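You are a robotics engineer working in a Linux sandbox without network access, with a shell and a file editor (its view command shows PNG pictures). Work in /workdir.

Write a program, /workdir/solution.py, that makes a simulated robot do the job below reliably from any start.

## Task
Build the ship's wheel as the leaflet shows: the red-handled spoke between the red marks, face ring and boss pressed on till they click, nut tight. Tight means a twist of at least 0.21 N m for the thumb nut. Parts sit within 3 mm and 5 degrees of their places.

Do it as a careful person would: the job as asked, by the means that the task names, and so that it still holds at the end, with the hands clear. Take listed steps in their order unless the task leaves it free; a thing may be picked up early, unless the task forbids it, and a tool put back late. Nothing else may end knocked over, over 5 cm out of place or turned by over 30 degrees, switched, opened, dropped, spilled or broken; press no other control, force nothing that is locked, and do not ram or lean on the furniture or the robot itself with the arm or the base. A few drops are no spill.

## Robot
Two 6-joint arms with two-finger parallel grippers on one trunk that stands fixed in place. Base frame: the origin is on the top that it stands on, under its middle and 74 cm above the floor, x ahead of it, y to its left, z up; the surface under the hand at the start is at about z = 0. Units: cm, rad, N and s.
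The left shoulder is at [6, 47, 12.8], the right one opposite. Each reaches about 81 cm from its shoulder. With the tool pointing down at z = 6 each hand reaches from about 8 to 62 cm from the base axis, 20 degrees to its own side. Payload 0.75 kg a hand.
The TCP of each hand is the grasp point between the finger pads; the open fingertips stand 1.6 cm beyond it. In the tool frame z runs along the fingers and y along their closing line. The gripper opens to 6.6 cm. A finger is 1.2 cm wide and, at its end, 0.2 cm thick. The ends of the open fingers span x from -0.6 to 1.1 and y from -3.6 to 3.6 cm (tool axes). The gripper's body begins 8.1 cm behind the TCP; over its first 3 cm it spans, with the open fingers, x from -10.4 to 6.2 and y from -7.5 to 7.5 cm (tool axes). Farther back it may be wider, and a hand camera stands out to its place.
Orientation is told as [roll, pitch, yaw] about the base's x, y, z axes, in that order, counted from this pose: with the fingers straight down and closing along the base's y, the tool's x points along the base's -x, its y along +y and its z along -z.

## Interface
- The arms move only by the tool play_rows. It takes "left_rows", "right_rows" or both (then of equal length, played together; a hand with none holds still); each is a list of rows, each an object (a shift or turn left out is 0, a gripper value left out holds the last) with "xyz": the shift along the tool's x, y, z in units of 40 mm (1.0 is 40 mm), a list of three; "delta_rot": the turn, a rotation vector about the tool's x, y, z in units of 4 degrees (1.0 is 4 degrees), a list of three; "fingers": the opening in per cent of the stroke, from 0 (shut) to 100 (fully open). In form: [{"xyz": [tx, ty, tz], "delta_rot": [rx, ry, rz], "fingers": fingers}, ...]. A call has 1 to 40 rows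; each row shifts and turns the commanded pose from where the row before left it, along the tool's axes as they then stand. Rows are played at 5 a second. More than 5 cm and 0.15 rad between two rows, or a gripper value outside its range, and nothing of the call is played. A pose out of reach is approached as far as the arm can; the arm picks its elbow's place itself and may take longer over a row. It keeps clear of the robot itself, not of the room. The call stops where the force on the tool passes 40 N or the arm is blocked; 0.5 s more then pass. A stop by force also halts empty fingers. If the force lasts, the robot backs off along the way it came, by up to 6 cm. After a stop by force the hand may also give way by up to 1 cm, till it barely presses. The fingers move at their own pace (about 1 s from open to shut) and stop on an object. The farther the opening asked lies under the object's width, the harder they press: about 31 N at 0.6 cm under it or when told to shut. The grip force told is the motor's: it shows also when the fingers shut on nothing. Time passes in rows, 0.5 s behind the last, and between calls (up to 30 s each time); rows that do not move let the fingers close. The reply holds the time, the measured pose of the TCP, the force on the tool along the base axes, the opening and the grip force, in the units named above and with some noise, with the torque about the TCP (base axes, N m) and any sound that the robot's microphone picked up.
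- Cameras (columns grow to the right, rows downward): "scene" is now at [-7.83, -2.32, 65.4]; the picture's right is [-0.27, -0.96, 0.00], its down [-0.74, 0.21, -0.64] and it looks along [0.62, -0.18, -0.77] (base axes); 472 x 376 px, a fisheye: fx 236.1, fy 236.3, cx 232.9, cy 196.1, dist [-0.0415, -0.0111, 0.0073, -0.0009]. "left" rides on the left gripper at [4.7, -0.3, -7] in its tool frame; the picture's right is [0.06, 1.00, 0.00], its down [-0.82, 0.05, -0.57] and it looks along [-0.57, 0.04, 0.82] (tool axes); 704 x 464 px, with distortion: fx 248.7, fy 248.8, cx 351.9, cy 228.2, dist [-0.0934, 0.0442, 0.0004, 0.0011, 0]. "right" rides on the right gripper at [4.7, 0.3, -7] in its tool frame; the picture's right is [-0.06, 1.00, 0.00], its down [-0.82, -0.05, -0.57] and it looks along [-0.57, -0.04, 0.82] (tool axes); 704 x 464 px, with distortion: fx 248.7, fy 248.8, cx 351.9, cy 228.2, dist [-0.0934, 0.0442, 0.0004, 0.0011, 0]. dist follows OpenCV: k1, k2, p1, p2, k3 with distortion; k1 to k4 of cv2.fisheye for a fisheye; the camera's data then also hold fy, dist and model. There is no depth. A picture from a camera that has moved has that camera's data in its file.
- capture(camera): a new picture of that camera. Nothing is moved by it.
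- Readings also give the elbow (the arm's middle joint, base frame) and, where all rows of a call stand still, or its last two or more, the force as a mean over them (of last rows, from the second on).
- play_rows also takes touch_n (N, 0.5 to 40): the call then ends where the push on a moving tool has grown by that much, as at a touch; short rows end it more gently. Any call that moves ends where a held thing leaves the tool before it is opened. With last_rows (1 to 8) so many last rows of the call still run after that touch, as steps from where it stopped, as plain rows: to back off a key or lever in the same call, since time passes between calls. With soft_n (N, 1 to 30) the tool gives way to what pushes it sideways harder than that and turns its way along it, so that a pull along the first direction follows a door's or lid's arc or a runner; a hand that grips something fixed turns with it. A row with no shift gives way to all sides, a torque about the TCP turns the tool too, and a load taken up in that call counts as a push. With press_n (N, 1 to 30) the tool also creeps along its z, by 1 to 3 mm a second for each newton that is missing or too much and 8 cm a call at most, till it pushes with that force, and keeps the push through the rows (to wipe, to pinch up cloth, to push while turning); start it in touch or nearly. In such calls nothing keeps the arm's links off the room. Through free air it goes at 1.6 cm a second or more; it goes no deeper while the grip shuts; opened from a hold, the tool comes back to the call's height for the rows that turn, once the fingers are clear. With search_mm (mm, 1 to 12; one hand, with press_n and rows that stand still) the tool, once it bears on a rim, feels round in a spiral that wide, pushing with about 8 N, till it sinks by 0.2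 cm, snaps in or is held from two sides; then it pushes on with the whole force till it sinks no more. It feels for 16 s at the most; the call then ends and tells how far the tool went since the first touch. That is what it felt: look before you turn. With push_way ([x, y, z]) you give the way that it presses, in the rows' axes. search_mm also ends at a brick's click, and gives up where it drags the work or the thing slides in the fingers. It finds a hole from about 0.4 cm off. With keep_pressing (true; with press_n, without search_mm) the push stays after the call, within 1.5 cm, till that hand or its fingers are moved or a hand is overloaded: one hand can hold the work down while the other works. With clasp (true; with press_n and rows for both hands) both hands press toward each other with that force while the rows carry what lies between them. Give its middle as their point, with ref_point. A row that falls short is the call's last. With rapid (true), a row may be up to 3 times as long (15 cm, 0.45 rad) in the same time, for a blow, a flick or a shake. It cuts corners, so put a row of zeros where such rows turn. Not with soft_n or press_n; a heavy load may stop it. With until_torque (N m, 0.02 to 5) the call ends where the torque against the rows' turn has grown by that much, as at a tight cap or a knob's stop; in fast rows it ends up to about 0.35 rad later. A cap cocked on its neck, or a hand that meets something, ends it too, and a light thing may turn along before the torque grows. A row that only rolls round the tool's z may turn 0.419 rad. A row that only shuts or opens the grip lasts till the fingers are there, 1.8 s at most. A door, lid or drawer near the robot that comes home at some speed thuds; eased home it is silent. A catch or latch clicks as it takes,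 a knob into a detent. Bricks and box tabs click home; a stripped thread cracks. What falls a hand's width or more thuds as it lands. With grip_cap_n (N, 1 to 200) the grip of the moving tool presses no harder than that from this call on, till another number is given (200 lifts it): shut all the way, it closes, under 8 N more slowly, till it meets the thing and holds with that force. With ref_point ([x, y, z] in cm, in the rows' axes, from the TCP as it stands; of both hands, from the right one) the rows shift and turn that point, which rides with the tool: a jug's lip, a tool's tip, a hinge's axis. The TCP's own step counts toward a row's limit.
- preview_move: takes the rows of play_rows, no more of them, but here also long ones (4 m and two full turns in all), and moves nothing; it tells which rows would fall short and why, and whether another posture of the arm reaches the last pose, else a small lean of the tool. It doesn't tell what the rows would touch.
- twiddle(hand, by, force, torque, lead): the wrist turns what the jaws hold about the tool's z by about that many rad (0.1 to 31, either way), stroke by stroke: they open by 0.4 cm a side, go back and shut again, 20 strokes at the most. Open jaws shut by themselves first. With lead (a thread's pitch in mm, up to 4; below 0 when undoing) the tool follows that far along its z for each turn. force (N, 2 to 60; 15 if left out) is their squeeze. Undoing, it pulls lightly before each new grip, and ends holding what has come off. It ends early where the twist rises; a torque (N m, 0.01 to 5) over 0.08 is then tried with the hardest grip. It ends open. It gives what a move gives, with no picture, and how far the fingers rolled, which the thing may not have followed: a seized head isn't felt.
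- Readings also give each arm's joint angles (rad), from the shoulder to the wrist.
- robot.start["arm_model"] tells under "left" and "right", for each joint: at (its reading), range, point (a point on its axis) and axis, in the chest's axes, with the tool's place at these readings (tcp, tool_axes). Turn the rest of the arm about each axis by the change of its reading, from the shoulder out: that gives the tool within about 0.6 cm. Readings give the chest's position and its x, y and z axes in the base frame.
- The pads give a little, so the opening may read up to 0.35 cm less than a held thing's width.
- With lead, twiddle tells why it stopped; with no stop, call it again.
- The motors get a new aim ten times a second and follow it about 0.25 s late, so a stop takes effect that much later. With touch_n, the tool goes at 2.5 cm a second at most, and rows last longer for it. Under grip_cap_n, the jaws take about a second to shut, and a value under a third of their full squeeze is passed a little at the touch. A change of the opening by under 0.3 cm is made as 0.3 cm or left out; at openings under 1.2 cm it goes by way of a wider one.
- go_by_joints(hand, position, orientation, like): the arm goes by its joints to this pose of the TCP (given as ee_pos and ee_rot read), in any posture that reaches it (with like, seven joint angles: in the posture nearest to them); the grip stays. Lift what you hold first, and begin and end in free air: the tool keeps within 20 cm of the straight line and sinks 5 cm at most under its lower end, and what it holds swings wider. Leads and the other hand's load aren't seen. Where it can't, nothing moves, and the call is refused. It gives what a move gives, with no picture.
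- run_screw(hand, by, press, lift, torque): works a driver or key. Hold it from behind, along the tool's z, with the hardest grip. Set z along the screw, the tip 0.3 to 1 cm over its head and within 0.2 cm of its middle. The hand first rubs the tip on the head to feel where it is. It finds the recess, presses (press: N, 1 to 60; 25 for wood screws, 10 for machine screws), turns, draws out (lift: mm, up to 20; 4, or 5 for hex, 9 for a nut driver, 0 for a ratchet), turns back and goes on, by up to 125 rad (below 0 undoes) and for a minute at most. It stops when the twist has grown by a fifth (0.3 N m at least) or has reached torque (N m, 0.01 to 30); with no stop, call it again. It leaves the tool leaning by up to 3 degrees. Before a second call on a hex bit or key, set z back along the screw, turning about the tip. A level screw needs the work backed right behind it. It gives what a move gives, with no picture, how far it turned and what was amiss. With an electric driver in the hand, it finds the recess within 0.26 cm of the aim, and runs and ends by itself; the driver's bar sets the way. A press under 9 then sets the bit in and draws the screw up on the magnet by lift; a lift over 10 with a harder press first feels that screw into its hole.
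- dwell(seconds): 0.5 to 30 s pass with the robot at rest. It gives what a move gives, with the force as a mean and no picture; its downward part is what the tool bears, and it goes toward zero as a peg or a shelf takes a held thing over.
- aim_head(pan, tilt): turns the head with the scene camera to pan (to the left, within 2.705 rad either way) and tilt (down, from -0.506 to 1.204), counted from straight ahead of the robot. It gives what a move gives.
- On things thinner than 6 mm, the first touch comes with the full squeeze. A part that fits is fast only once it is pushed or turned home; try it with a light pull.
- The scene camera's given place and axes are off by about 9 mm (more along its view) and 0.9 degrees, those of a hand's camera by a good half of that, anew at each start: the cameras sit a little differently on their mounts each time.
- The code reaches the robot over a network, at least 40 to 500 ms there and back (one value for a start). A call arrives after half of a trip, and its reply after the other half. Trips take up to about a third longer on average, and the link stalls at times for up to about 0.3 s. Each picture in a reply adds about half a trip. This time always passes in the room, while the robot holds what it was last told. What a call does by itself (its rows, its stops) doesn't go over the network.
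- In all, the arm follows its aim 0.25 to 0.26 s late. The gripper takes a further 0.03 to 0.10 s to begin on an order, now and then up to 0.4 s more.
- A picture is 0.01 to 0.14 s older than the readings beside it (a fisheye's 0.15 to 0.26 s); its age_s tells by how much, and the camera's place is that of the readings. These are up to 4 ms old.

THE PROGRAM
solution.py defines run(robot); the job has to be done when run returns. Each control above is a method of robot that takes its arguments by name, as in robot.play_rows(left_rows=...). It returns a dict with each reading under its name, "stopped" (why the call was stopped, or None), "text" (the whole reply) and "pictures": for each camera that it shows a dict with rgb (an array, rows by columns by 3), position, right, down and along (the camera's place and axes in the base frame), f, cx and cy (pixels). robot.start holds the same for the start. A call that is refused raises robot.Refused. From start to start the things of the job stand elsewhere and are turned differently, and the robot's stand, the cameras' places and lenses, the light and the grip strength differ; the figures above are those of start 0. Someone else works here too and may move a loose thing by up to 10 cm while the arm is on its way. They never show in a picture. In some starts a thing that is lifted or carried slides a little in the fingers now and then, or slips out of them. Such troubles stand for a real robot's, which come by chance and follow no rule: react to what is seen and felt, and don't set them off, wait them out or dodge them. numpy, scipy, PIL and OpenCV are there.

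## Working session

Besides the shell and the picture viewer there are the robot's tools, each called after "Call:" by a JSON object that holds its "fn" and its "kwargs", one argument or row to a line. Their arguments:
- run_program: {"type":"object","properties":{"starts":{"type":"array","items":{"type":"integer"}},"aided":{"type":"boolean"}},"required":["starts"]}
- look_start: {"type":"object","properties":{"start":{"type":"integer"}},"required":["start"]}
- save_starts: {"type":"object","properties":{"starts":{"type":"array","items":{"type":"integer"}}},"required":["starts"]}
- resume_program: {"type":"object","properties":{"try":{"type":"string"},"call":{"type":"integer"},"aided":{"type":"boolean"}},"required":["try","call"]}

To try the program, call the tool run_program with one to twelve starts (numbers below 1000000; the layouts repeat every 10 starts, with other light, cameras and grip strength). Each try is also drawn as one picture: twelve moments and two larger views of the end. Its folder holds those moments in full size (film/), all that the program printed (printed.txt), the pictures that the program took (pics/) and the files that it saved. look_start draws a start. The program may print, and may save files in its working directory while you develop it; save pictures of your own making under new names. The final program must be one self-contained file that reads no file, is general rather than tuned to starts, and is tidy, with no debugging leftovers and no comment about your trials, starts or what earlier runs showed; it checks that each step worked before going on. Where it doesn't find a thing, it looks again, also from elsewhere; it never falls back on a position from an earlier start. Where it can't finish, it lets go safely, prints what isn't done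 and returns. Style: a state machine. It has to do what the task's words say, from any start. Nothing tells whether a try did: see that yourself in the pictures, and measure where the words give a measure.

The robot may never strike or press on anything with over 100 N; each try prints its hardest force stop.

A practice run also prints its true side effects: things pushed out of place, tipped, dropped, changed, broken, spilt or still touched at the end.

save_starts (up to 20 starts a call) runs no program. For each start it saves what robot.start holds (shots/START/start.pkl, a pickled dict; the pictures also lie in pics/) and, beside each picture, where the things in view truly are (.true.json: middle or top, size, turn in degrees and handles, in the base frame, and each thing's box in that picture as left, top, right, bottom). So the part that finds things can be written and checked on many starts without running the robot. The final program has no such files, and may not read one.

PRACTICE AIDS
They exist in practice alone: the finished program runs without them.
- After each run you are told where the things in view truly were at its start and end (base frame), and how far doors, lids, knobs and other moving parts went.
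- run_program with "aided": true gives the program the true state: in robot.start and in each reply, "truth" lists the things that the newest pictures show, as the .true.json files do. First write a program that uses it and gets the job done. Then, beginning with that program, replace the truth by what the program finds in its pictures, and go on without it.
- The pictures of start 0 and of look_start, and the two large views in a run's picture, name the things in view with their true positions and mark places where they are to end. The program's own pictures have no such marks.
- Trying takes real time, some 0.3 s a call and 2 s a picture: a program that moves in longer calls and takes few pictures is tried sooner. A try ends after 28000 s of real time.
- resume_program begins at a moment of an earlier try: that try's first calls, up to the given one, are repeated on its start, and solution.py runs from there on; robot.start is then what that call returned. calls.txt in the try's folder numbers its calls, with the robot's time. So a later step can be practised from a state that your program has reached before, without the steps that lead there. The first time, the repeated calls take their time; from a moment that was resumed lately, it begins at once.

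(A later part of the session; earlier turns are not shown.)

```bash
cd /workdir && cat src/d_parts.py src/c_models.py
```

```text
# ---------------------------------------------------------------- finding the parts

class Part:
    """A kind of thing: its shape, and the colours that it shows at given points (probes).

    It is looked for at the given heights, by the edges at the height of its face, on a grid of that cell.
    least is the share of its outline that has to be found.
    """
    DOUBT = (1, 1, 1, 0.05, 0.05, 0.001)
    SIDES = [pose()]
    LEANS = [pose(rotation=turn(0.25 * heading(k * PI / 3))) for k in range(6)]
    SWINGS = np.arange(-4, 5) * 0.1
    YAWS = (0,)

    def __init__(self, name, shape, probes, face, heights=(0.6, 4), cell=0.15, least=0.55):
        self.name, self.shape, self.probes = name, shape, probes
        self.face, self.heights, self.cell, self.least = face, heights, cell, least

    def looks_right(self, view, frame):
        """Whether the colours are right, as far as they are in sight."""
        seen = [(test, view.colours(carry(frame, points))) for points, test in self.probes]
        return all(len(colours) == 0 or test(colours).mean() > 0.45 for test, colours in seen)

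    def shows_colours(self, view, frame):
        return all(len(view.colours(carry(frame, points))) > len(points) / 3 for points, _ in self.probes)

    def confirms(self, view, fit):
        return fit.good(self.least) and -0.6 < fit.pose[2, 3] < 9 and self.looks_right(view, fit.pose)

    def fit(self, view, guesses, reach):
        return best_fit(view, self.shape, guesses, self.DOUBT, reach)

    def locate(self, view, guess, reach):
        """Fits the part about a guess whose distance and tilt are in doubt."""
        def about(frames):
            return self.fit(view, [shifted(frame, farther * unit(frame[:3, 3] - view.eye))
                                   for frame in frames for farther in (0, -0.5, 0.5, -1, 1)], reach)

        fit = max((about([guess @ side]) for side in self.SIDES), key=Fit.merit)
        for frames in ([levelled(fit.pose)], [levelled(guess) @ side @ lean for side in self.SIDES for lean in self.LEANS]):
            if frames and fit.good(0.25) and not fit.good(0.8):
                other = about(frames)
                fit = other if other.merit() > 1.07 * fit.merit() else fit
        return fit

    def in_fingers(self, view, tool, held, grasp, play):
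        """Fits the part in the fingers; where it doesn't look as before, it is searched for as if it had slid."""
        def pinched(frame):
            slip = carry(inv(frame) @ tool, UP) - carry(grasp, UP)
            return abs(slip[2]) < 0.65 and abs((inv(tool) @ frame - held)[1, 3]) < 0.3

        fit = fit_outline(view, self.shape, tool @ held, play)
        if fit.good(0.85):
            return fit
        slid = [tool @ pose((0, 0, 1 + drop), turn([0, angle, 0])) @ pose((0, 0, -1)) @ held
                for drop in (0, -0.4, 0.4) for angle in self.SWINGS]
        others = [self.fit(view, slid, 30)] + [fit_outline(view, self.shape, tool @ shifted(held, drop * UP), play)
                                               for drop in (-0.3, 0.3)]
        other = max((one for one in others if pinched(one.pose)), key=Fit.merit, default=fit)
        if DEBUG: DEBUG.log("  slid?", fit.quality, other.quality, DEBUG.mm(offset(fit.pose, other.pose)))  #DBG
        return other if other.good(max(0.6, fit.quality + 0.1), 0.7 * fit.count) else fit

    def likeness(self, colours, seen):
        """For each cell of a plan view, how much it looks like this part, and at which turn."""
        border = int(10 / self.cell) + 2
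        size = len(seen)
        maps = np.pad(edge_maps(colours) * seen, ((0, 0), (border, border), (border, border)))
        shades = [np.pad(cv2.GaussianBlur((test(colours) * seen).astype(np.float32), (0, 0), 1), border)
                  for _, test in self.probes]
        outline = self.shape.outline(np.array([0.5, 0, 500]))
        outline = outline[np.abs(outline[:, 2] - self.face) < 0.35]
        outline = outline[::1 + len(outline) // 70]

        def mean_at(layers, points):
            cells = (points[:, :2] / self.cell).round().astype(int) + border
            return sum(layer[y:y + size, x:x + size] for layer, (x, y) in zip(layers, cells)) / len(cells)

        best, yaws = np.zeros((size, size), np.float32), np.zeros((size, size))
        for yaw in self.YAWS:
            turned = level((0, 0, 0), yaw)
            edges = moved(turned, outline)
            score = 2 * mean_at([maps[b] for b in direction_bins(np.cross(edges[:, 3:], UP))], edges)
            for shade, (points, _) in zip(shades, self.probes):
                score += mean_at([shade] * len(points), carry(turned, points)) / len(shades)
            yaws[score > best], best = yaw, np.maximum(best, score)
        return best, yaws

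    def sweep(self, view, middle, half, height, count):
        """The places on a level plane at which the picture looks most like this part."""
        plane = pose((middle[0], middle[1], height + self.face))
        colours, seen, places = view.laid_onto(plane, half, self.cell)
        best, yaws = self.likeness(colours, seen)
        found = []
        while len(found) < count and (best.max() > 0 or not found):
            cell = np.unravel_index(best.argmax(), best.shape)
            found.append(level(carry(plane, places[cell]) - self.face * UP, yaws[cell]))
            best[norm(places - places[cell], axis=-1) < 1.2] = 0
        return found

    def find_all(self, view, middle, half, wanted):
        """Fits of the parts of this kind that lie about the middle, in places that are wanted."""
        fits = []
        for height in self.heights:
            guesses = []
            for guess in self.sweep(view, middle, half, height, 40):
                if (len(guesses) < 4 and wanted(guess) and self.looks_right(view, guess)
                        and not any(self.overlap(guess, other) for other in guesses)):
                    guesses.append(guess)
            fits += [fit for fit in (self.locate(view, guess, 6) for guess in guesses)
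                     if self.confirms(view, fit) and self.shows_colours(view, fit.pose) and wanted(fit.pose)]
            if any(fit.good(0.75) for fit in fits):
                break
        return fits

    def overlap(self, one, other):
        return norm((one - other)[:2, 3]) < self.shape.radius


class Spoke(Part):
    DOUBT = (1, 1, 1, 0.001, 0.05, 0.1)
    SIDES = [pose(), level((5.2, 0, 0), PI)]
    LEANS = [nudge((0, 0, 0, 0, slope, 0)) for slope in (0.2, -0.2, 0.4, -0.4)]
    YAWS = np.arange(0, 2 * PI, 0.07)

    def __init__(self, name, handle_colour):
        shank, handle = (line_edge((start, 0, 0.2), (end, 0, 0.2), 9)[:, :3] + np.outer([-0.3, 0, 0.3] * 3, (0, 1, 0))
                         for start, end in ((-4, 4.6), (5, 9)))
        super().__init__(name, SPOKE_SHAPE, [(shank, is_spoke_wood), (handle, handle_colour)], 0, (2.3, 0.9, 4))

    def overlap(self, one, other):
        middle = carry(inv(one) @ other, (2.6, 0, 0))
        return abs(middle[0] - 2.6) < 8 and abs(middle[1]) < 0.9 and abs(one[:3, 0] @ other[:3, 0]) > 0.97


class Boss(Part):
    """A dome's outline doesn't show how it leans."""
    DOUBT = (1, 1, 1, 0.003, 0.003, 0.001)
    LEANS, SWINGS = [], [0]

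    def in_fingers(self, view, tool, held, grasp, play):
        """The glossy foot shows a second edge; of two outlines that fit, the outer one is true."""
        fit = super().in_fingers(view, tool, held, grasp, play)
        nearer = shifted(fit.pose, 0.4 * unit(view.eye - fit.pose[:3, 3]))
        outer = fit_outline(view, self.shape, nearer, self.DOUBT, (3, 2, 2))
        return outer if outer.good(max(0.8, fit.quality - 0.1)) else fit


class Tumbled(Part):
    """A small part that has come to rest on its rim or upside down, tipped by one of the given angles."""
    DOUBT = (1, 1, 1, 0.15, 0.1, 0.001)
    MIDDLE = 0.5 * UP

    def __init__(self, part, colour, angles):
        super().__init__(part.name, part.shape, [(circle(0.6, 0.5, 12), colour)], 0.5, (1.4,), 0.2, 0.6)
        self.colour, self.angles = colour, angles

    def likeness(self, colours, seen):
        """How much each cell looks like a lone spot of the part's colour."""
        shades = np.clip(60 * np.log(colours + 12) - 140, 0, 255).astype(np.uint8)
        contrast = np.minimum(norm(cv2.absdiff(shades, cv2.medianBlur(shades, 45)), axis=-1), 50)
        spots = cv2.GaussianBlur(contrast * self.colour(colours) * seen, (0, 0), 3)
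        around = cv2.dilate(spots, cv2.circle(np.zeros((27, 27), np.uint8), (13, 13), 13, 1))
        return spots - around - 9, np.zeros(seen.shape)

    def locate(self, view, guess, reach):
        middle = carry(guess, self.MIDDLE)
        spots = [middle + farther * unit(middle - view.eye) for farther in (0, -0.8, 0.8)]
        return max((self.fit(view, [pose(spot, turn_z(k * PI / 12) @ turn([0, angle, 0])) @ pose(-self.MIDDLE)
                                    for spot in spots for k in range(24 if angle < PI else 1)], reach)
                    for angle in self.angles), key=Fit.merit)


class Ring(Part):
    """The ring's edges lie close together, so its eyelets are found first."""
    DOUBT = (1, 1, 1, 0.1, 0.1, 0.2)

    def locate(self, view, guess, reach):
        return self.fit(view, [guess], reach)

    def fit(self, view, guesses, reach):
        guess, cell = guesses[0], 0.06
        plane = guess @ pose(EYELETS[0][2] * UP)
        colours, seen, places = view.laid_onto(plane, 11, cell)
        radius = np.hypot(*np.mgrid[-12:13, -12:13]) * cell
        pattern = -1.5 * (radius < 0.27) + ((radius > 0.33) & (radius < 0.53)) - 0.3 * (radius > 0.61)
        match = np.pad(cv2.matchTemplate(np.log(colours[..., 1] + 20), pattern.astype(np.float32),
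                                         cv2.TM_CCOEFF_NORMED), 12) * seen
        peaks = (match > 0.5) & (match == cv2.dilate(match, np.ones((15, 15))))
        peaks &= np.abs(norm(places, axis=-1) - WheelShape.PIN_CIRCLE) < 1.3
        spots, strengths = places[peaks], match[peaks] ** 3
        if len(spots) < 2:
            return Fit(guess)
        angles = bearing(spots.T)
        agreement = (np.abs(wrap(angles - angles[:, None], PI / 2)) < 0.2) * strengths
        yaw = wrap(angles[agreement.sum(1).argmax()], PI / 2)
        guess = guess @ level((0, 0, 0), yaw)
        near = [(np.abs(wrap(angles - yaw - k * PI / 2)) < 0.2) * strengths for k in range(4)]
        eyelets = [eyelet for eyelet, weights in zip(EYELETS, near) if weights.any()]
        pixels = view.project(carry(plane, [spots[weights.argmax()] for weights in near if weights.any()]))
        if len(eyelets) < 2:
            return Fit(guess)
        change = least_squares(lambda six: np.r_[2 * (view.project(carry(guess @ nudge(six), eyelets)) - pixels).ravel(),
                                                 six / self.DOUBT], np.zeros(6), loss="soft_l1").x
        return fit_outline(view, self.shape, guess @ nudge(change), self.DOUBT, (2, 2, 2))


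SPOKE = Spoke("spoke", is_spoke_wood)
RED_SPOKE = Spoke("red-handled spoke", is_red)
RING = Ring("face ring", RING_SHAPE, [(circle(8.5, 1.2), is_dark_wood)], 1.1, (1.2, 3.6), cell=0.25)
PLATE = Part("hub plate", PLATE_SHAPE, [(circle(1.6, 1, 12), is_brass)], 0.95)
NUT = Part("thumb nut", NUT_SHAPE, [(circle(0.95, 1, 12), is_grey)], 1, cell=0.1)
BOSS = Boss("boss", BOSS_SHAPE, [(circle(0.7, 1.55, 12), is_red)], 0.9, cell=0.12, least=0.75)
TUMBLED = {NUT: Tumbled(NUT, is_grey, [PI / 2]), BOSS: Tumbled(BOSS, is_red, [PI / 2, PI])}


class Wheel(Part):
    """The wheel back, with what has been put on it."""
    MARKS = np.array([(x, y, 3.25) for x in (7.8, 8.5, 9.1) for y in (-1.7, -1.1, 1.1, 1.7)]
                     + [(x, 0, 3.0) for x in (11, 12, 13)])

    def __init__(self, parts=()):
        super().__init__("wheel back", WheelShape(parts), [(circle(8.5, 3.25), is_dark_wood), (circle(5.2, 2.3), is_blue)],
                         3.25, cell=0.3)

    def follow(self, view, guess):
        """Fits the wheel near where it was."""
        spread = (1, 1, 1, 0.05, 0.05, 0.05)
        fit = fit_outline(view, self.shape, guess, spread)
        if not fit.good(0.7):
            raised = [shifted(guess, height * UP) for height in (0, -0.25, 0.25, -0.5, 0.5, -0.75, 0.75)]
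            fit = max(fit, best_fit(view, self.shape, raised, spread, 20), key=lambda one: one.quality)
        if not fit.good(0.8):
            turned = [fit.pose @ level((0, 0, 0), 0.04 * k) for k in range(-9, 10)]
            other = fit_outline(view, self.shape, best_fit(view, self.shape, turned, spread, 6, 2).pose, spread)
            fit = other if other.good(fit.quality + 0.03) else fit
        return fit

    def find(self, view, middle, yaw=None):
        """Fits the wheel wherever it lies about the middle; the red marks or the red handle tell its turn."""
        middle = self.sweep(view, middle, 16, 0, 1)[0][:3, 3]
        guesses = [level(middle + height * UP, yaw) for yaw in np.arange(9) * PI / 36 for height in (-1.2, 0, 1.2)]
        fits = [fit_outline(view, self.shape, guess, (2, 2, 2, 0.1, 0.1, 0.1), (10, 8, 6, 4, 3, 2))
                for guess in search_outline(view, self.shape, guesses, 12, 4)]
        frame = max(fits, key=lambda one: one.quality, default=Fit(guesses[0])).pose
        turns = [frame @ level((0, 0, 0), k * PI / 4) for k in range(8)]
        red = [is_red(view.colours(carry(one, self.MARKS))).sum() for one in turns]
        if max(red) >= 2:
            return self.follow(view, turns[np.argmax(red)])
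        if yaw is not None:
            return self.follow(view, min(turns, key=lambda one: abs(wrap(bearing(one[:, 0]) - yaw))))
        return Fit(frame)


# ---------------------------------------------------------------- shapes

def line_edge(start, end, count):
    start, end = np.array(start, float), np.array(end, float)
    shares = np.arange(1, count + 1)[:, None] / (count + 1)
    return np.c_[start + shares * (end - start), np.tile(unit(end - start), (count, 1))]


def arc_edge(radius, height, count, start=0.0, end=2 * PI, middle=(0, 0)):
    angles = start + (end - start) * (np.arange(count) + 0.5) / count
    cos, sin = np.cos(angles), np.sin(angles)
    return np.c_[middle[0] + radius * cos, middle[1] + radius * sin, np.full(count, height), -sin, cos, 0 * cos]


def circle(radius, height, count=24):
    return arc_edge(radius, height, count)[:, :3]


def moved(frame, outline):
    return np.c_[carry(frame, outline[:, :3]), outline[:, 3:] @ frame[:3, :3].T]


def unobstructed(outline, eye, filled, distances):
    """The part of an outline from which the way to the eye is free."""
    ways = outline[:, None, :3] + distances[:, None] * unit(eye - outline[:, :3])[:, None]
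    return outline[~filled(ways).any(1)]


class Turned:
    """A shape turned about the z of its lathe frame, given by its section (radius, height).

    Its outline is made of its creases (circles), the given further edges and, where it is smooth, its silhouette.
    """
    CELL = 0.02

    def __init__(self, section, creases, spacing, smooth=False, further=(), lathe=np.eye(4)):
        self.section, self.lathe = np.array(section, float), lathe
        self.radius, self.height = self.section.max(0)
        self.fixed = np.vstack([arc_edge(r, z, max(12, int(2 * PI * r / spacing))) for r, z in creases] + list(further))
        solid = np.zeros((int(self.height / self.CELL) + 9, int(self.radius / self.CELL) + 9), np.uint8)
        both_sides = np.vstack([self.section, self.section[::-1] * [-1, 1]]) if smooth else self.section
        cv2.fillPoly(solid, [(both_sides / self.CELL + [0, 4]).round().astype(np.int32)], 1)
        self.solid = cv2.erode(solid, np.ones((5, 5), np.uint8)).astype(bool)
        self.skin = np.zeros((0, 4))
        for start, end in zip(self.section[:-1], self.section[1:]):
            if smooth and end[1] > start[1]:
                count = max(1, round(norm(end - start) / spacing))
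                places = start + (np.arange(count)[:, None] + 0.5) / count * (end - start)
                normals = np.tile(unit(end - start)[::-1] * [1, -1], (count, 1))
                self.skin = np.vstack([self.skin, np.c_[places, normals]])

    def filled(self, points):
        points = carry(inv(self.lathe), points)
        rows = np.clip(points[..., 2] / self.CELL + 4.5, 0, len(self.solid) - 1)
        columns = np.minimum(np.hypot(points[..., 0], points[..., 1]) / self.CELL + 0.5, self.solid.shape[1] - 1)
        return self.solid[rows.astype(int), columns.astype(int)]

    def outline(self, eye):
        edges, spot = [self.fixed], carry(inv(self.lathe), eye)
        r, z, outward, upward = self.skin.T
        cosine = (r + upward / outward * (z - spot[2])) / max(norm(spot[:2]), 1e-6)
        for side in (1, -1):
            angles = bearing(spot) + side * np.arccos(np.clip(cosine, -1, 1))
            points = np.c_[r * np.cos(angles), r * np.sin(angles), z]
            normals = np.c_[outward * np.cos(angles), outward * np.sin(angles), upward]
            edges.append(np.c_[points, unit(np.cross(normals, spot - points))][np.abs(cosine) < 1])
        return unobstructed(moved(self.lathe, np.vstack(edges)), eye, self.filled, np.geomspace(0.08, 3, 16))


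class Dome(Turned):
    """A convex turned shape with a socket in its foot. From above, its outline is its silhouette."""

    def __init__(self, section, socket):
        super().__init__(section, [(socket, 0)], 0.1, smooth=True)
        self.cloud = np.vstack([circle(r, z, 48) for r, z in section])

    def outline(self, eye):
        towards = unit(self.cloud.mean(0) - eye)
        outward = circle(1, 0, 64) @ turn_between(-UP, towards).T
        rays = (self.cloud - eye) / ((self.cloud - eye) @ towards)[:, None]
        silhouette = np.c_[self.cloud[(rays @ outward.T).argmax(0)], np.cross(outward, towards)]
        return np.vstack([silhouette, self.fixed]) if towards[2] > 0.4 else silhouette


class WheelShape:
    """The wheel back and the parts (shape, place) that are on it; x runs along the slot between the red marks.

    The edges of the parts that centre themselves count as the wheel's. The spokes have play, so they only hide edges.
    """
    OUTER, INNER, HUB, POST, BASE, SLOT = 9.6, 7.43, 3.0, 1.2, 10.0, 0.65
    TOP, SLOT_FLOOR, FLOOR, STUD_TOP, PIN_TOP, PIN_CIRCLE = 3.25, 2.07, 1.13, 6.0, 4.1, 8.52
    PITCH = PI / 4
    PIN = Turned([(0, 0), (0.285, 0), (0.285, 0.7), (0.2, 0.85), (0, 0.85)], [(0.285, 0)], 0.15, smooth=True)
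    STUD = Turned([(0, 0), (0.4, 0), (0.4, 2.55), (0.3, 2.7), (0, 2.7)], [(0.4, 0), (0.3, 2.7)], 0.2, smooth=True)

    def __init__(self, parts=()):
        half = self.PITCH / 2
        edges = [arc_edge(self.INNER, self.FLOOR, 10, -half, half), arc_edge(self.HUB, self.FLOOR, 4, -half, half),
                 arc_edge(self.HUB, self.TOP, 3, half - 0.1, half + 0.1),
                 arc_edge(self.HUB, self.SLOT_FLOOR, 3, -0.15, 0.15),
                 arc_edge(self.POST, self.TOP + 0.07, 3, -half, half), arc_edge(self.BASE, -0.1, 5, -half, half)]
        for radius in () if any(shape is RING_SHAPE for shape, _ in parts) else (self.OUTER, self.INNER):
            gap = np.arcsin((self.SLOT + 0.15) / radius)
            edges += [arc_edge(radius, self.TOP, 12, gap, self.PITCH - gap),
                      arc_edge(radius, self.SLOT_FLOOR, 2, -0.04, 0.04)]
        for y in (self.SLOT, -self.SLOT):
            edges += [line_edge((self.INNER, y, self.TOP), (self.OUTER, y, self.TOP), 7),
                      line_edge((self.INNER, y, self.SLOT_FLOOR), (self.OUTER, y, self.SLOT_FLOOR), 4),
                      line_edge((1.6, y, self.TOP), (self.HUB - 0.1, y, self.TOP), 4)]
        self.fixed = np.vstack([moved(level((0, 0, 0), k * self.PITCH), np.vstack(edges)) for k in range(8)])
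        pins = [self.PIN_CIRCLE * heading(half + k * PI / 2) + self.TOP * UP for k in range(4)]
        self.pieces = [(self.PIN, pose(pin)) for pin in pins] + [(self.STUD, pose((0, 0, 3.3)))]
        self.pieces += [(shape, place) for shape, place in parts if shape is not SPOKE_SHAPE]
        self.spokes = [(shape, place) for shape, place in parts if shape is SPOKE_SHAPE]
        self.recent = (np.full(3, np.inf), None)

    def filled(self, points):
        radius = np.hypot(points[..., 0], points[..., 1])
        aside = np.abs(radius * np.sin(wrap(np.arctan2(points[..., 1], points[..., 0]), self.PITCH)))
        raised = (radius < self.HUB - 0.03) | ((radius > self.INNER + 0.03) & (radius < self.OUTER - 0.03))
        slotted = (aside < self.SLOT + 0.03) & (radius > self.POST - 0.03)
        floor = np.where(radius < self.BASE - 0.03, self.FLOOR, -1)
        result = points[..., 2] < np.where(raised, np.where(slotted, self.SLOT_FLOOR, self.TOP), floor)
        for shape, place in self.pieces + self.spokes:
            result |= shape.filled(carry(inv(place), points))
        return result

    def outline(self, eye):
        if norm(eye - self.recent[0]) > 0.3:
            edges = [moved(place, shape.outline(carry(inv(place), eye))[::3 if shape in (PLATE_SHAPE, NUT_SHAPE) else 1])
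                     for shape, place in self.pieces]
            distances = np.r_[0.1, 0.2, np.arange(0.35, 6, 0.3)]
            self.recent = (eye, unobstructed(np.vstack([self.fixed] + edges), eye, self.filled, distances))
        return self.recent[1]


EYELETS = [WheelShape.PIN_CIRCLE * heading(k * PI / 2) + 1.27 * UP for k in range(4)]
SPOKE_SHAPE = Turned(
    [(0, 0), (0.54, 0), (0.56, 1.95), (0.72, 2.23), (0.71, 2.46), (0.51, 2.79), (0.6, 3.34), (0.72, 4.03),
     (0.58, 4.86), (0.51, 5.35), (0.73, 5.68), (0.72, 5.81), (0.55, 6.09), (0.56, 8.75), (0.73, 8.75), (0.73, 9.11),
     (0.45, 9.55), (0.57, 10.34), (0.68, 11.31), (0.73, 12.06), (0.64, 12.8), (0.36, 13.26), (0, 13.26)],
    [(0.54, 0), (0.73, 8.75), (0.36, 13.26)], 0.15, smooth=True, lathe=pose((-4.03, 0, 0), turn([0, PI / 2, 0])))
RING_SHAPE = Turned(
    [(7.4, 0), (9.6, 0), (9.6, 0.9), (9.3, 1.2), (7.7, 1.2), (7.4, 0.9), (7.4, 0)],
    [(9.6, 0), (7.4, 0), (9.6, 0.9), (7.4, 0.9), (9.3, 1.2), (7.7, 1.2)], 0.6,
    further=[arc_edge(radius, eyelet[2], 10, middle=eyelet) for eyelet in EYELETS for radius in (0.335, 0.575)])
PLATE_SHAPE = Turned([(0.445, 0), (2.8, 0), (2.8, 0.78), (2.6, 1), (0.445, 1), (0.445, 0)],
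                     [(2.8, 0), (2.8, 0.78), (2.6, 1), (0.445, 1), (0.445, 0)], 0.15)
NUT_SHAPE = Turned([(0.4, 0), (1.48, 0), (1.48, 1), (0.4, 1), (0.4, 0)],
                   [(1.48, 0), (1.48, 1), (0.4, 1), (0.4, 0)], 0.12)
BOSS_SHAPE = Dome([(0, 0), (1.31, 0), (1.31, 0.92), (1.15, 1.26), (0.905, 1.51), (0.46, 1.665), (0, 1.715)], 0.41)
```

```bash
cd /workdir && cat src/e_arm.py; cat dev/tip.py
```

```text
# ---------------------------------------------------------------- the arms

STILL = [{}] * 3


class Chain:
    """The kinematics of one arm."""
    LIVE = [0, 1, 3, 4, 5, 6]

    def __init__(self, model, chest):
        self.at, self.limits = np.array(model["at"])[self.LIVE], np.array(model["range"])[self.LIVE]
        self.points = np.array(model["point"])[self.LIVE] + chest
        self.axes = unit(np.array(model["axis"])[self.LIVE])
        self.twists = np.array([pose(np.cross(point, axis), crossing(axis)) - np.diag([0, 0, 0, 1])
                                for point, axis in zip(self.points, self.axes)])
        self.home = pose(model["tcp"] + chest, Rotation.from_matrix(np.array(model["tool_axes"]).T).as_matrix())

    def unfold(self, joints):
        """The tool's pose, and a point and the axis of each joint."""
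        changes = (joints - self.at)[:, None, None]
        swings = np.eye(4) + np.sin(changes) * self.twists + (1 - np.cos(changes)) * self.twists @ self.twists
        links = np.array(list(accumulate(swings, np.matmul)))
        points, axes = (np.einsum("kij,kj->ki", links[:, :3, :3], vectors) for vectors in (self.points, self.axes))
        return links[-1] @ self.home, points + links[:, :3, 3], axes

    def forward(self, joints):
        return self.unfold(joints)[0]

    def jacobian(self, joints):
        tool, points, axes = self.unfold(joints)
        return np.c_[np.cross(axes, tool[:3, 3] - points), axes].T

    def inverse(self, goal, seed):
        """The joint angles next to seed that give a pose; None where it is out of reach."""
        joints = np.array(seed, float)
        for _ in range(40):
            step = np.linalg.lstsq(self.jacobian(joints), difference(goal, self.forward(joints)), rcond=None)[0]
            joints += step * min(1, 0.4 / (np.abs(step).max() + 1e-9))
            if np.abs(step).max() < 1e-4:
                return joints
        return None


def finger_outline(opening):
    """The fingers' edges in the tool's frame, each running so that the finger lies on the side of its normal."""
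    edges = []
    for side in (1, -1):
        y = opening / 2
        for start, end, count in (((0.811, y, 1.6), (-0.169, y, 1.6), 6), ((-0.169, y, 1.6), (-2.57, y + 0.666, -5), 24),
                                  ((1.433, y + 1.551, -1.5), (0.811, y + 0.197, 1.6), 20)):
            ends = np.array([start, end]) * [1, side, 1]
            edges.append(line_edge(*ends[::side], count))
    return np.vstack(edges)


def finger_points(opening):
    """Points all over the fingers' last 4 cm, in the tool's frame and with a little room around them."""
    back, across, outward, side = np.meshgrid(np.arange(5), (0, 0.5, 1), (0, 0.5, 1), (1, -1))
    x = -0.3 - 0.36 * back + across * (1.25 + 0.56 * back)
    y = side * (opening / 2 + outward * (0.35 + 0.44 * back))
    return np.c_[x.ravel(), y.ravel(), 1.6 - back.ravel()]


class Arm:
    """One arm with its camera. Its goals and views are in true poses, as far as its calibration goes."""
    STROKE, WALL = 6.6, 60.0
    STIFFNESS = np.array([390.0, 280.0, 400.0, 120.0, 160.0, 40.0])
    SAG = np.array([0, 0.5, 0.22, 0.65, 0.33, 0]) / 1000
    FRICTION = np.array([3.3, 5.7, 3, 3.4, 3.8, 3.3]) / 1000
    LOAD_FRICTION = np.array([0, 0.33, 0.165, 0, 0, 0]) / 1000
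    BODY = np.array([(-10.4, 0, -9), (6.2, 0, -8)] + [(x, y, -9) for x in (-3, 3) for y in (-7.5, 7.5)])
    HAND = np.vstack([BODY] + [[(x, y, -1), (1.3 * x, 1.3 * y, -6.5)] for x in (-3, 3) for y in (-6, 6)])

    def __init__(self, robot, side):
        self.robot, self.side = robot, side
        self.sign = 1 if side == "left" else -1
        self.chain = Chain(robot.start["arm_model"][side], np.array(robot.start["chest position"]))
        sin, cos = np.sin(0.6127), np.cos(0.6127)
        self.given_mount = (pose(rotation=turn_z(-0.0602 * self.sign))
                            @ pose((4.75, 0, -7.027), [[0, -cos, -sin], [1, 0, 0], [0, -sin, cos]]))
        self.mount = self.finger_mount = self.given_mount
        self.offsets, self.heard = np.zeros(6), ""
        self.take(robot.start)
        self.upright = self.joints.copy()
        self.note_stop()

    @property
    def shoulder(self):
        return self.chain.points[1]

    @property
    def tool(self):
        return self.chain.forward(self.joints + self.offsets)

    def take(self, reply):
        self.reply = reply
        read = pose(reply[self.side + "_ee_pos"],
                    Rotation.from_euler("xyz", reply[self.side + "_ee_rot"]).as_matrix() @ DOWNWARD)
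        angles = np.array(reply[self.side + "_joint angles"])[Chain.LIVE]
        solved = self.chain.inverse(read, angles)
        self.joints = angles if solved is None else solved
        self.opening = reply[self.side + "_opening"]
        self.heard += str(reply.get("heard") or "")

    # Seeing

    def look(self):
        view = View(self.robot.capture(camera=self.side)["pictures"][self.side])
        view.joints, view.tool = self.joints, self.tool
        view.pose = view.tool @ self.mount
        for side in (1, -1):
            y = self.opening / 2
            corners = [(-2.57, y + 0.67, -5), (-0.17, y, 1.6), (0.81, y, 1.6), (0.81, y + 0.2, 1.6), (1.57, y + 1.86, -2.2),
                       (1.57, y + 5, -2.2), (1.57, y + 9, -2.2), (-2.57, y + 9, -5), (-2.57, y + 4, -5)]
            view.hide(view.project(carry(view.tool, np.array(corners) * [1, side, 1])))
        if DEBUG: DEBUG.view(self, view)  #DBG
        return view

    def calibrate_mount(self, views, openings):
        """Finds where the camera sits on the hand from the fingers' outline; gives the share of it that was found."""
        def placed(view, opening, change):
            view.pose = pose(self.given_mount[:3, 3] + change[:3], turn(change[3:]) @ self.given_mount[:3, :3])
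            return view.place_edges(np.eye(4), finger_outline(opening))

        def contrast(change):
            pixels, normals = placed(views[0], openings[0], change)
            return (views[0].sample(pixels - 3 * normals, shade) - views[0].sample(pixels + 3 * normals, shade)).mean()

        def misses(change):
            return np.concatenate([((placed(view, opening, change)[0] - targets) * normals).sum(1) * weights
                                   for view, opening, targets, normals, weights in matches])

        shade = cv2.GaussianBlur(np.clip(views[0].image.max(2), 50, 120), (0, 0), 2)
        steps = np.arange(-1.5, 1.51, 0.15)
        change = max((np.array([x, y, z, 0, 0, 0]) for x in steps for y in steps[3:-3] for z in steps[::2]), key=contrast)
        for reach in (6, 4, 3, 2):
            matches = []
            for view, opening in zip(views, openings):
                pixels, normals = placed(view, opening, change)
                targets, strength = view.find_edges(pixels, normals, reach, darker_ahead=True)
                matches.append((view, opening, targets, normals, np.sqrt(np.minimum(strength / 0.15, 1))))
            change = least_squares(lambda six: np.r_[misses(six), 0.3 * six / [0.5, 0.5, 0.5, 0.006, 0.006, 0.006]],
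                                   change, loss="cauchy", f_scale=0.3 * reach).x
        share = np.mean(np.abs(misses(change)) < 0.7)
        self.mount = self.finger_mount = views[0].pose
        return share

    def calibrate_joints(self, sightings):
        """Fits the joints' offsets to sightings (joint angles, pose in the camera) of the wheel, if these agree."""
        top = pose(WheelShape.TOP * UP)

        def misses(values):
            wheel = level((values[12], values[13], 0), values[14]) @ top
            mount = self.finger_mount @ nudge(values[6:12])
            return np.array([difference(self.chain.forward(joints + values[:6]) @ mount @ seen @ top, wheel)
                             for joints, seen in sightings])

        first = self.chain.forward(sightings[0][0] + self.offsets) @ self.mount @ sightings[0][1]
        doubt = [0.015, 0.015, 0.015, 0.05, 0.05, 0.05, 0.05, 0.05, 0.1, 0.003, 0.003, 0.003]
        values = least_squares(lambda values: np.r_[(misses(values) / np.repeat([0.07, 0.004], 3)).ravel(),
                                                    values[:12] / doubt],
                               np.r_[self.offsets, np.zeros(6), first[:2, 3], bearing(first[:, 0])], loss="soft_l1").x
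        agree = (np.abs(misses(values)[:, :3]) < [0.4, 0.4, 0.9]).all() and np.abs(values[:3]).max() < 0.05
        if DEBUG: DEBUG.log("calibration", self.side, np.degrees(values[:6]), values[6:], misses(values).std(0))  #DBG
        if agree:
            self.offsets, self.mount = values[:6], self.finger_mount @ nudge(values[6:12])
        return agree

    # Reach

    def solve(self, goal, margin=0.0):
        """The joint readings for a true pose of the tool, that far from the joints' limits and from a stretched arm."""
        joints = self.chain.inverse(goal, self.upright)
        if joints is None:
            return None
        joints = wrap(joints - self.offsets)
        room = np.r_[joints - self.chain.limits[:, 0], self.chain.limits[:, 1] - joints, joints[2] - 0.45, joints[4] - 0.05]
        return joints if room.min() > margin else None

    def crowding(self, joints):
        """By how much hand or elbow come nearer than they should to the arm's base, the trunk or the wall on the left."""
        tool, points, axes = self.chain.unfold(joints + self.offsets)
        hand, elbow_tip = carry(tool, self.HAND), points[2] - 0.2 * np.cross(axes[1], points[2] - self.shoulder)
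        from_base = np.maximum(np.abs(hand - self.shoulder)[:, :2].max(1) - 9.3, hand[:, 2] - 10.5).min()
        from_wall = self.WALL - max(hand[:, 1].max(), elbow_tip[1] + 6 * abs(axes[1, 1]))
        return max(0, 1.5 - from_base, 9.5 - norm(hand[:, :2], axis=1).min(), 5 - 2 * from_wall)

    def reach(self, goal, lowest=6.5):
        """The joint readings for a pose that the arm can work in, with the hand's body above that height; or None."""
        joints = self.solve(goal, 0.09)
        clear = joints is not None and self.crowding(joints) < 2.5 and carry(goal, self.BODY)[:, 2].min() > lowest
        return joints if clear else None

    def over(self, frame, height):
        """The pose at that height over a frame, or as high over it as the arm reaches."""
        higher = (lifted(frame, reached) for reached in np.arange(height, frame[2, 3], -1.5))
        return next((one for one in higher if self.solve(one, 0.05) is not None), frame)

    def path_to(self, goals, step):
        """Joint readings along straight lines through the goals."""
        path = [self.joints]
        for goal in goals:
            first, last = path[-1], self.solve(goal)
            if last is None:
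                raise Trouble(f"the {self.side} hand can't reach {goal[:3, 3].round()}")
            start = self.chain.forward(first + self.offsets)[:3, 3]
            count = int(max(norm(goal[:3, 3] - start) / step, np.abs(last - first).max() / 0.13)) + 1
            for share in np.arange(1, count + 1) / count:
                between = first + share * (last - first) + self.offsets
                frame = pose(start + share * (goal[:3, 3] - start), self.chain.forward(between)[:3, :3])
                solved = self.chain.inverse(frame, between)
                path.append((between if solved is None else solved) - self.offsets)
        return path

    # The motors' aim

    def led(self, joints, ways=0):
        """The aim that holds the joints at these angles against their load, or brings them there those ways."""
        _, points, axes = self.chain.unfold(joints)
        levers = (np.cross(UP, points[5] - points) * axes).sum(1)
        return joints - self.SAG * levers + ways * (self.FRICTION + self.LOAD_FRICTION * np.abs(levers))

    def note_stop(self):
        """After a stop, the aim is only roughly known."""
        self.aim = self.chain.forward(self.led(self.joints))

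    def rows_to(self, aims, least=1):
        """Rows that lead the aim through the given joint angles, at least so many for each."""
        rows = []
        for aim in map(self.chain.forward, aims):
            step = inv(self.aim) @ aim
            spin = turn_vector(step[:3, :3])
            count = max(least, int(max(norm(step[:3, 3]) / 4.8, norm(spin) / 0.145)) + 1)
            rows += [{"xyz": (turn(-spin * i / count) @ step[:3, 3] / count / 4).tolist(),
                      "delta_rot": (np.degrees(spin) / count / 4).tolist()} for i in range(count)]
            self.aim = aim
        return rows

    def rows_to_push(self, force, count):
        """Rows that bring the tool's push on what it rests on to that many newtons, straight down."""
        give = self.chain.jacobian(self.joints)[:3].T @ (-force * UP) / 100 / self.STIFFNESS
        return self.rows_to([self.led(self.joints, np.clip(give / 0.01, -1, 1)) + give], count)

    def rows_to_roll(self, angle, step):
        """Rows that only roll the wrist, by about that step each."""
        count = int(abs(angle) / step) + 1
        self.aim = self.aim @ pose(rotation=turn_z(angle))
        return [{"delta_rot": [0, 0, np.degrees(angle) / count / 4]}] * count

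    def aim_at(self, angles):
        """Sets the aim to near joint angles. Going by the joints does that exactly, while rows let it drift."""
        aim = self.chain.forward(angles)
        try:
            self.take(self.robot.go_by_joints(
                hand=self.side, position=aim[:3, 3].tolist(), like=np.insert(angles, 2, 0).tolist(),
                orientation=Rotation.from_matrix(aim[:3, :3] @ DOWNWARD).as_euler("xyz").tolist()))
        except self.robot.Refused:
            play({self: self.rows_to([angles], 2)})
        self.aim = aim
        if self.reply["stopped"]:
            self.note_stop()
            raise Trouble(f"a move was stopped: {self.reply['stopped']}")

    # Moving

    def ease(self):
        """Stays where it is, and takes the push and the twist off what the tool touches."""
        self.aim_at(self.led(self.joints))

    def move(self, goal, step=3.0):
        """Goes to a near pose in exact, straight steps, once the motors have taken up the joints' friction.

        On the way down it ends where something holds the tool back.
        """
        path = self.path_to([goal], step)
        for joints, ahead in zip(path, path[1:2] + path[1:]):
            change = ahead - self.joints
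            self.aim_at(self.led(joints, np.sign(change) * (np.abs(change) > 0.001)))
            if DEBUG: DEBUG.step(self, joints, change)  #DBG
            if (self.chain.forward(self.joints) - self.chain.forward(joints))[2, 3] > 0.5:
                break

    def settle(self, goal, tolerance):
        """Goes to a near pose and corrects what is left, going by the readings."""
        for _ in range(3):
            if norm(difference(goal, self.tool)[:3]) > tolerance:
                self.move(goal)

    def rise(self, height):
        if self.tool[2, 3] < height - 1:
            self.move(self.over(self.tool, height))

    def travel(self, goal, height=11.0):
        """Goes to a pose at the given height; where the direct way is crowded, also by way of the open table."""
        self.rise(height)
        self.ease()
        over = self.over(goal, height)
        detour = [shifted(end, np.r_[(33, 36 * self.sign) - end[:2, 3], 0]) for end in (self.tool, over)]
        path = self.path_to([over], 3)
        around = self.path_to([frame for frame in detour if self.solve(frame) is not None] + [over], 3)
        if max(map(self.crowding, around)) + 0.5 < max(map(self.crowding, path)):
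            path = around
        if DEBUG: DEBUG.path(self, path)  #DBG
        play({self: self.rows_to([self.led(joints) for joints in path[1:]])})
        self.move(goal)

    def set_opening(self, opening):
        play({self: [{"fingers": 100 * opening / self.STROKE}] * 2})

    def push(self, force):
        play({self: self.rows_to_push(force, 4) + STILL})


def play(rows, **options):
    """Plays rows, given by arm. Tells whether the torque that was asked for ended them; any other stop is trouble."""
    for first in range(0, max(map(len, rows.values())), 40):
        reply = next(iter(rows)).robot.play_rows(
            **{arm.side + "_rows": rows[arm][first:first + 40] for arm in rows}, **options)
        stopped = reply["stopped"] or next((key for key in reply if "out of reach" in key), None)
        for arm in rows:
            arm.take(reply)
            if stopped:
                arm.note_stop()
        if stopped and "until_torque" in options and "torque" in stopped:
            return True
        if stopped:
            raise Trouble(f"a move was stopped: {stopped}")
    return False
class Tipper(Job):
    """Tips the nut and the boss over on purpose before they are built in."""
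    def __init__(s, robot):
        super().__init__(robot)
        s.rng = np.random.default_rng(int(abs(robot.start['left_ee_pos'][0] * 1e4 + robot.start['pictures']['scene']['f'] * 1e3)))
        s.steps = s.steps[8:]; s.take_up_step(); s.left = {NUT: list(NUTS), BOSS: list(BOSSES)}
    def state_of(s):
        return [(t['centre'], t['tilt']) for t in DEBUG.true({'boss': 'red boss'}.get(s.part.name, s.part.name))]
    def plan_grasp(s):
        if not (s.left.get(s.part) and tilt(s.lying) < 1):
            if s.part in TUMBLED: print('  plan', s.part.name, int(np.degrees(tilt(s.lying))), s.lying[:3, 3].round(1), s.state_of())
            return super().plan_grasp()
        arm = s.arm
        arm.travel(viewpoint(arm, s.lying[:3, 3], 15, 0)); s.sight_lying()
        if tilt(s.lying) > 1: return s.plan_grasp
        if s.origin is None: s.origin = s.lying
        over = s.left[s.part].pop(0); s.step.setbacks = 0; s.tried = []
        print('TIP', s.part.name, over, 'from', s.state_of())
        start = s.slanted_grasp(carry(s.lying, .7 * UP), s.step.turns, .67)
        board = DEBUG.boards
        for _ in range(200):
            spot = np.array([s.rng.uniform(22, 44), s.rng.uniform(-48, -12), 0])
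            loc = carry(inv(board), spot); on = abs(loc[0]) < BW and abs(loc[1]) < BD
            if min(abs(abs(loc[0]) - BW), abs(abs(loc[1]) - BD)) < 2: continue
            spot[2] = .9 * on + s.part.shape.radius + (.1 if not over else 1.6)
            end = s.slanted_grasp(spot, [s.rng.uniform(0, 7)], -.9 - .33 * over)
            if end is not None and norm((spot - s.wheel_at[arm][:3, 3])[:2]) > 16: break
        s.handled = True
        arm.set_opening(s.step.gape); arm.travel(shifted(start, 3 * UP)); arm.move(start, step=.7); arm.ease(); arm.set_opening(0)
        arm.travel(shifted(end, 2 * UP)); arm.move(end, step=.7); s.free_hands()
        s.hint, s.lying = spot + [s.rng.normal(0, 3), s.rng.normal(0, 3), 0], None
        return s.find_part
BW, BD = 15.5, 12
def run(robot):
    b = min((t for t in robot.start['truth'] if t['name'] == 'wheel parts board'), key=lambda t: t['centre'][1]); print(b)
    DEBUG.boards = level(b['centre'], np.radians(b['yaw']))
    job = Tipper(DEBUG.wrap(robot))
    try: job.run()
    finally: DEBUG.flush()
```

```bash
cd /workdir && ls runs | tail -8; cat runs/046_start122/printed.txt | cut -c1-220 | head -80; grep -n -E "found|lying|about|tumbled|TROUBLE|trouble" runs/046_start122/log.txt | cut -c1-230 | head -120
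```

```text
045_start121
045_start122
045_start123
045_start124
045_start125
046_start121
046_start122
046_start124
{'name': 'wheel parts board', 'centre': [30.5, -33.2, 0.8], 'size': [31.0, 24.0, 1.6], 'yaw': -76.0, 'tilt': 0, 'foot_top_z': [0.0, 1.6]}
TIP thumb nut 0 from [([37.7, -43.3, 1.4], 0)]
TIP thumb nut 0 from [([33.7, -34.0, 1.4], 180)]
  plan thumb nut 0 [28.5 -6.4  1.5] [([27.5, -14.4, 1.5], 90)]
Setback with the thumb nut: it is not where it was.
  plan thumb nut 13 [50.9 -7.3  1.1] [([27.5, -14.4, 1.5], 90)]
Setback with the thumb nut: it is not where it was.
  plan thumb nut 0 [28.5 -6.6  4.1] [([27.5, -14.4, 1.5], 90)]
Setback with the thumb nut: it is not where it was.
  plan thumb nut 13 [50.8 -5.   4. ] [([27.5, -14.4, 1.5], 90)]
Setback with the thumb nut: it is not where it was.
  plan thumb nut 14 [28.7 -7.   3.8] [([27.5, -14.4, 1.5], 90)]
  plan thumb nut 0 [ 27.6 -13.9   0.3] [([27.5, -14.4, 1.5], 90)]
Setback with the thumb nut: it is not where it was.
  plan thumb nut 0 [24.5 -4.5  0.6] [([27.5, -14.4, 1.5], 90)]
Setback with the thumb nut: it is not where it was.
  plan thumb nut 90 [ 27.9 -14.5   1.6] [([27.5, -14.4, 1.5], 90)]
Setback with the thumb nut: it had tumbled.
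  plan thumb nut 0 [ 38.1 -41.7   0.6] [([37.6, -42.3, 1.4], 0)]
TIP boss 0 from [([29.1, -45.5, 1.8], 0)]
  plan boss 86 [ 28.3 -33.8   1.1] [([26.9, -34.1, 2.2], 89)]
Setback with the boss: it had tumbled.
TIP boss 1 from [([28.6, -45.4, 1.8], 0)]
Traceback (most recent call last):
  File "solution.py", line 2026, in run
    try: job.run()
         ~~~~~~~^^
  File "solution.py", line 1252, in run
    state = state()
  File "solution.py", line 2018, in plan_grasp
    arm.travel(shifted(end, 2 * UP)); arm.move(end, step=.7); s.free_hands()
               ~~~~~~~^^^^^^^^^^^^^
  File "solution.py", line 68, in shifted
    return pose(shift) @ frame
           ~~~~~~~~~~~~^~~~~~~
ValueError: matmul: Input operand 1 does not have enough dimensions (has 0, gufunc core with signature (n?,k),(k,m?)->(n?,m?) requires 1)
27:[98 139 v15] found [(0.84, [29.9, -28.9, 1.7])]
31:[103 144 v16] lying 0.804 469 [ 29.916 -28.967   1.742] [ 0.4 -0.6  0.6  0.3  0.  -0.2]
32:[110 152 v17] lying 0.886 167 [ 29.88  -29.042   1.733] [ 0.4 -0.7 -0.1 -0.   0.   0. ]
68:[203 262 v26] found []
69:[209 269 v27] found []
70:[215 276 v28] found [(0.82, [29.7, -29.0, 1.2])]
74:[222 287 v29] lying 0.826 293 [ 29.868 -29.052   1.029] [-0.1 -1.8 -2.1  1.1 -0.5  0. ]
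102:[269 340 v36] found [(0.9, [38.2, -42.8, 0.7])]
104:[275 347 v37] lying 0.939 132 [ 38.232 -42.795   1.028] [ 0.5 -0.3  2.9  0.6  0.5 -0. ]
106:[318 405 v38] found [(1.0, [34.1, -33.7, 0.5])]
108:[324 413 v39] lying 0.94 133 [ 34.18  -33.651   1.108] [0.3 0.6 6.1 0.3 0.7 0. ]
110:[367 470 v40] found []
111:[373 479 v41] found [(0.57, [27.8, -14.3, 0.9]), (0.6, [28.5, -6.4, 1.5]), (0.57, [28.5, -6.5, 2.3])]
115:[380 491 v42] lying 0.451 142 [28.987 -6.525  1.389] [ 5.1 -1.3 -1.1 -1.4 -0.8 -0. ]
116:[380 491 v42]   about [(0.56, [27.5, -13.7, 1.6])]
117:[380 491 v42] !! TROUBLE it is not where it was
121:[390 504 v43] found []
122:[396 513 v44] found [(0.56, [51.5, -4.4, 0.3]), (0.58, [50.9, -7.3, 1.1])]
126:[403 528 v45] lying 0.191 141 [52.259 -5.67   0.732] [ 15.1 -14.2  -7.3   0.9  -0.4  -0. ]
127:[403 528 v45]   about []
128:[403 528 v45] !! TROUBLE it is not where it was
132:[413 542 v46] found []
133:[419 550 v47] found []
134:[425 559 v48] found [(0.55, [28.4, -6.0, 0.2]), (0.57, [28.5, -6.6, 4.1])]
138:[431 573 v49] lying 0.489 141 [29.061 -6.61   2.357] [ -4.6  -2.9 -17.1  -0.7  -0.9  -0. ]
139:[431 573 v49]   about []
140:[431 573 v49] !! TROUBLE it is not where it was
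144:[440 588 v50] found []
145:[446 597 v51] found [(0.58, [50.8, -5.0, 4.0]), (0.57, [28.6, -6.8, 3.4])]
149:[452 614 v52] lying 0.348 132 [51.737 -4.732  3.152] [-7.3 -3.5 -9.6 -0.3  2.   0. ]
150:[452 614 v52]   about []
151:[452 614 v52] !! TROUBLE it is not where it was
155:[461 631 v53] found []
156:[467 639 v54] found []
157:[477 654 v55] found []
158:[487 670 v56] found [(0.6, [28.7, -7.0, 3.8])]
162:[493 681 v57] lying 0.437 142 [29.292 -6.92   1.145] [ -1.5   4.  -27.2   1.5  14.5   0.1]
163:[493 681 v57]   about [(0.6, [27.6, -13.9, 0.3])]
167:[502 696 v58] lying 0.43 142 [ 27.604 -14.066  -0.579] [-1.2 -1.2 -8.8 -0.  -0.8  0. ]
168:[502 696 v58]   about []
169:[502 696 v58] !! TROUBLE it is not where it was
173:[512 708 v59] found [(0.55, [24.5, -4.5, 0.6]), (0.56, [27.4, -14.2, 3.7])]
177:[519 723 v60] lying 0.486 142 [23.117 -4.049  0.075] [13.8  2.8 -4.8  0.3 -0.8 -0. ]
178:[519 723 v60]   about []
179:[519 723 v60] !! TROUBLE it is not where it was
183:[529 738 v61] found [(0.9, [27.9, -14.5, 1.6])]
186:[534 749 v62] tumbled 0.935 138 [ 27.921 -14.636   1.462] 1.556 117.305 [{'name': 'thumb nut', 'centre': [27.5, -14.4, 1.5], 'size': [3.0, 3.0, 1.0], 'yaw': 27.0, 'tilt': 90, 'foot_top_z': [-0.4, 3.3]}]
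188:[570 795 v62] !! TROUBLE it had tumbled
192:[577 804 v63] found [(1.0, [38.1, -41.7, 0.6]), (0.63, [37.8, -42.1, 1.4])]
196:[584 815 v64] lying 0.831 142 [ 38.049 -41.833   0.984] [-1.4 -0.2  3.5 -0.4 -0.1 -0. ]
251:[757 1086 v79] found [(1.0, [29.7, -45.4, -0.1])]
253:[763 1093 v80] lying 0.953 64 [ 29.699 -45.076   0.736] [ 0.3  2.9  8.   0.  -0.   0. ]
255:[813 1154 v81] found [(1.0, [28.3, -33.8, 1.1])]
258:[819 1162 v82] tumbled 1.0 64 [ 28.247 -33.708   1.995] 1.509 -176.516 [{'name': 'red boss', 'centre': [26.9, -34.1, 2.2], 'size': [2.6, 2.6, 1.7], 'yaw': -86.0, 'tilt': 89, 'foot_top_z': [0.7, 3.7]}]
260:[860 1224 v82] !! TROUBLE it had tumbled
264:[867 1232 v83] found [(1.0, [29.2, -44.9, 0.1]), (0.84, [29.1, -44.9, 1.1])]
266:[873 1239 v84] lying 1.0 64 [ 29.205 -44.965   0.777] [ 0.5 -0.5  7.1 -0.   0.  -0. ]
```

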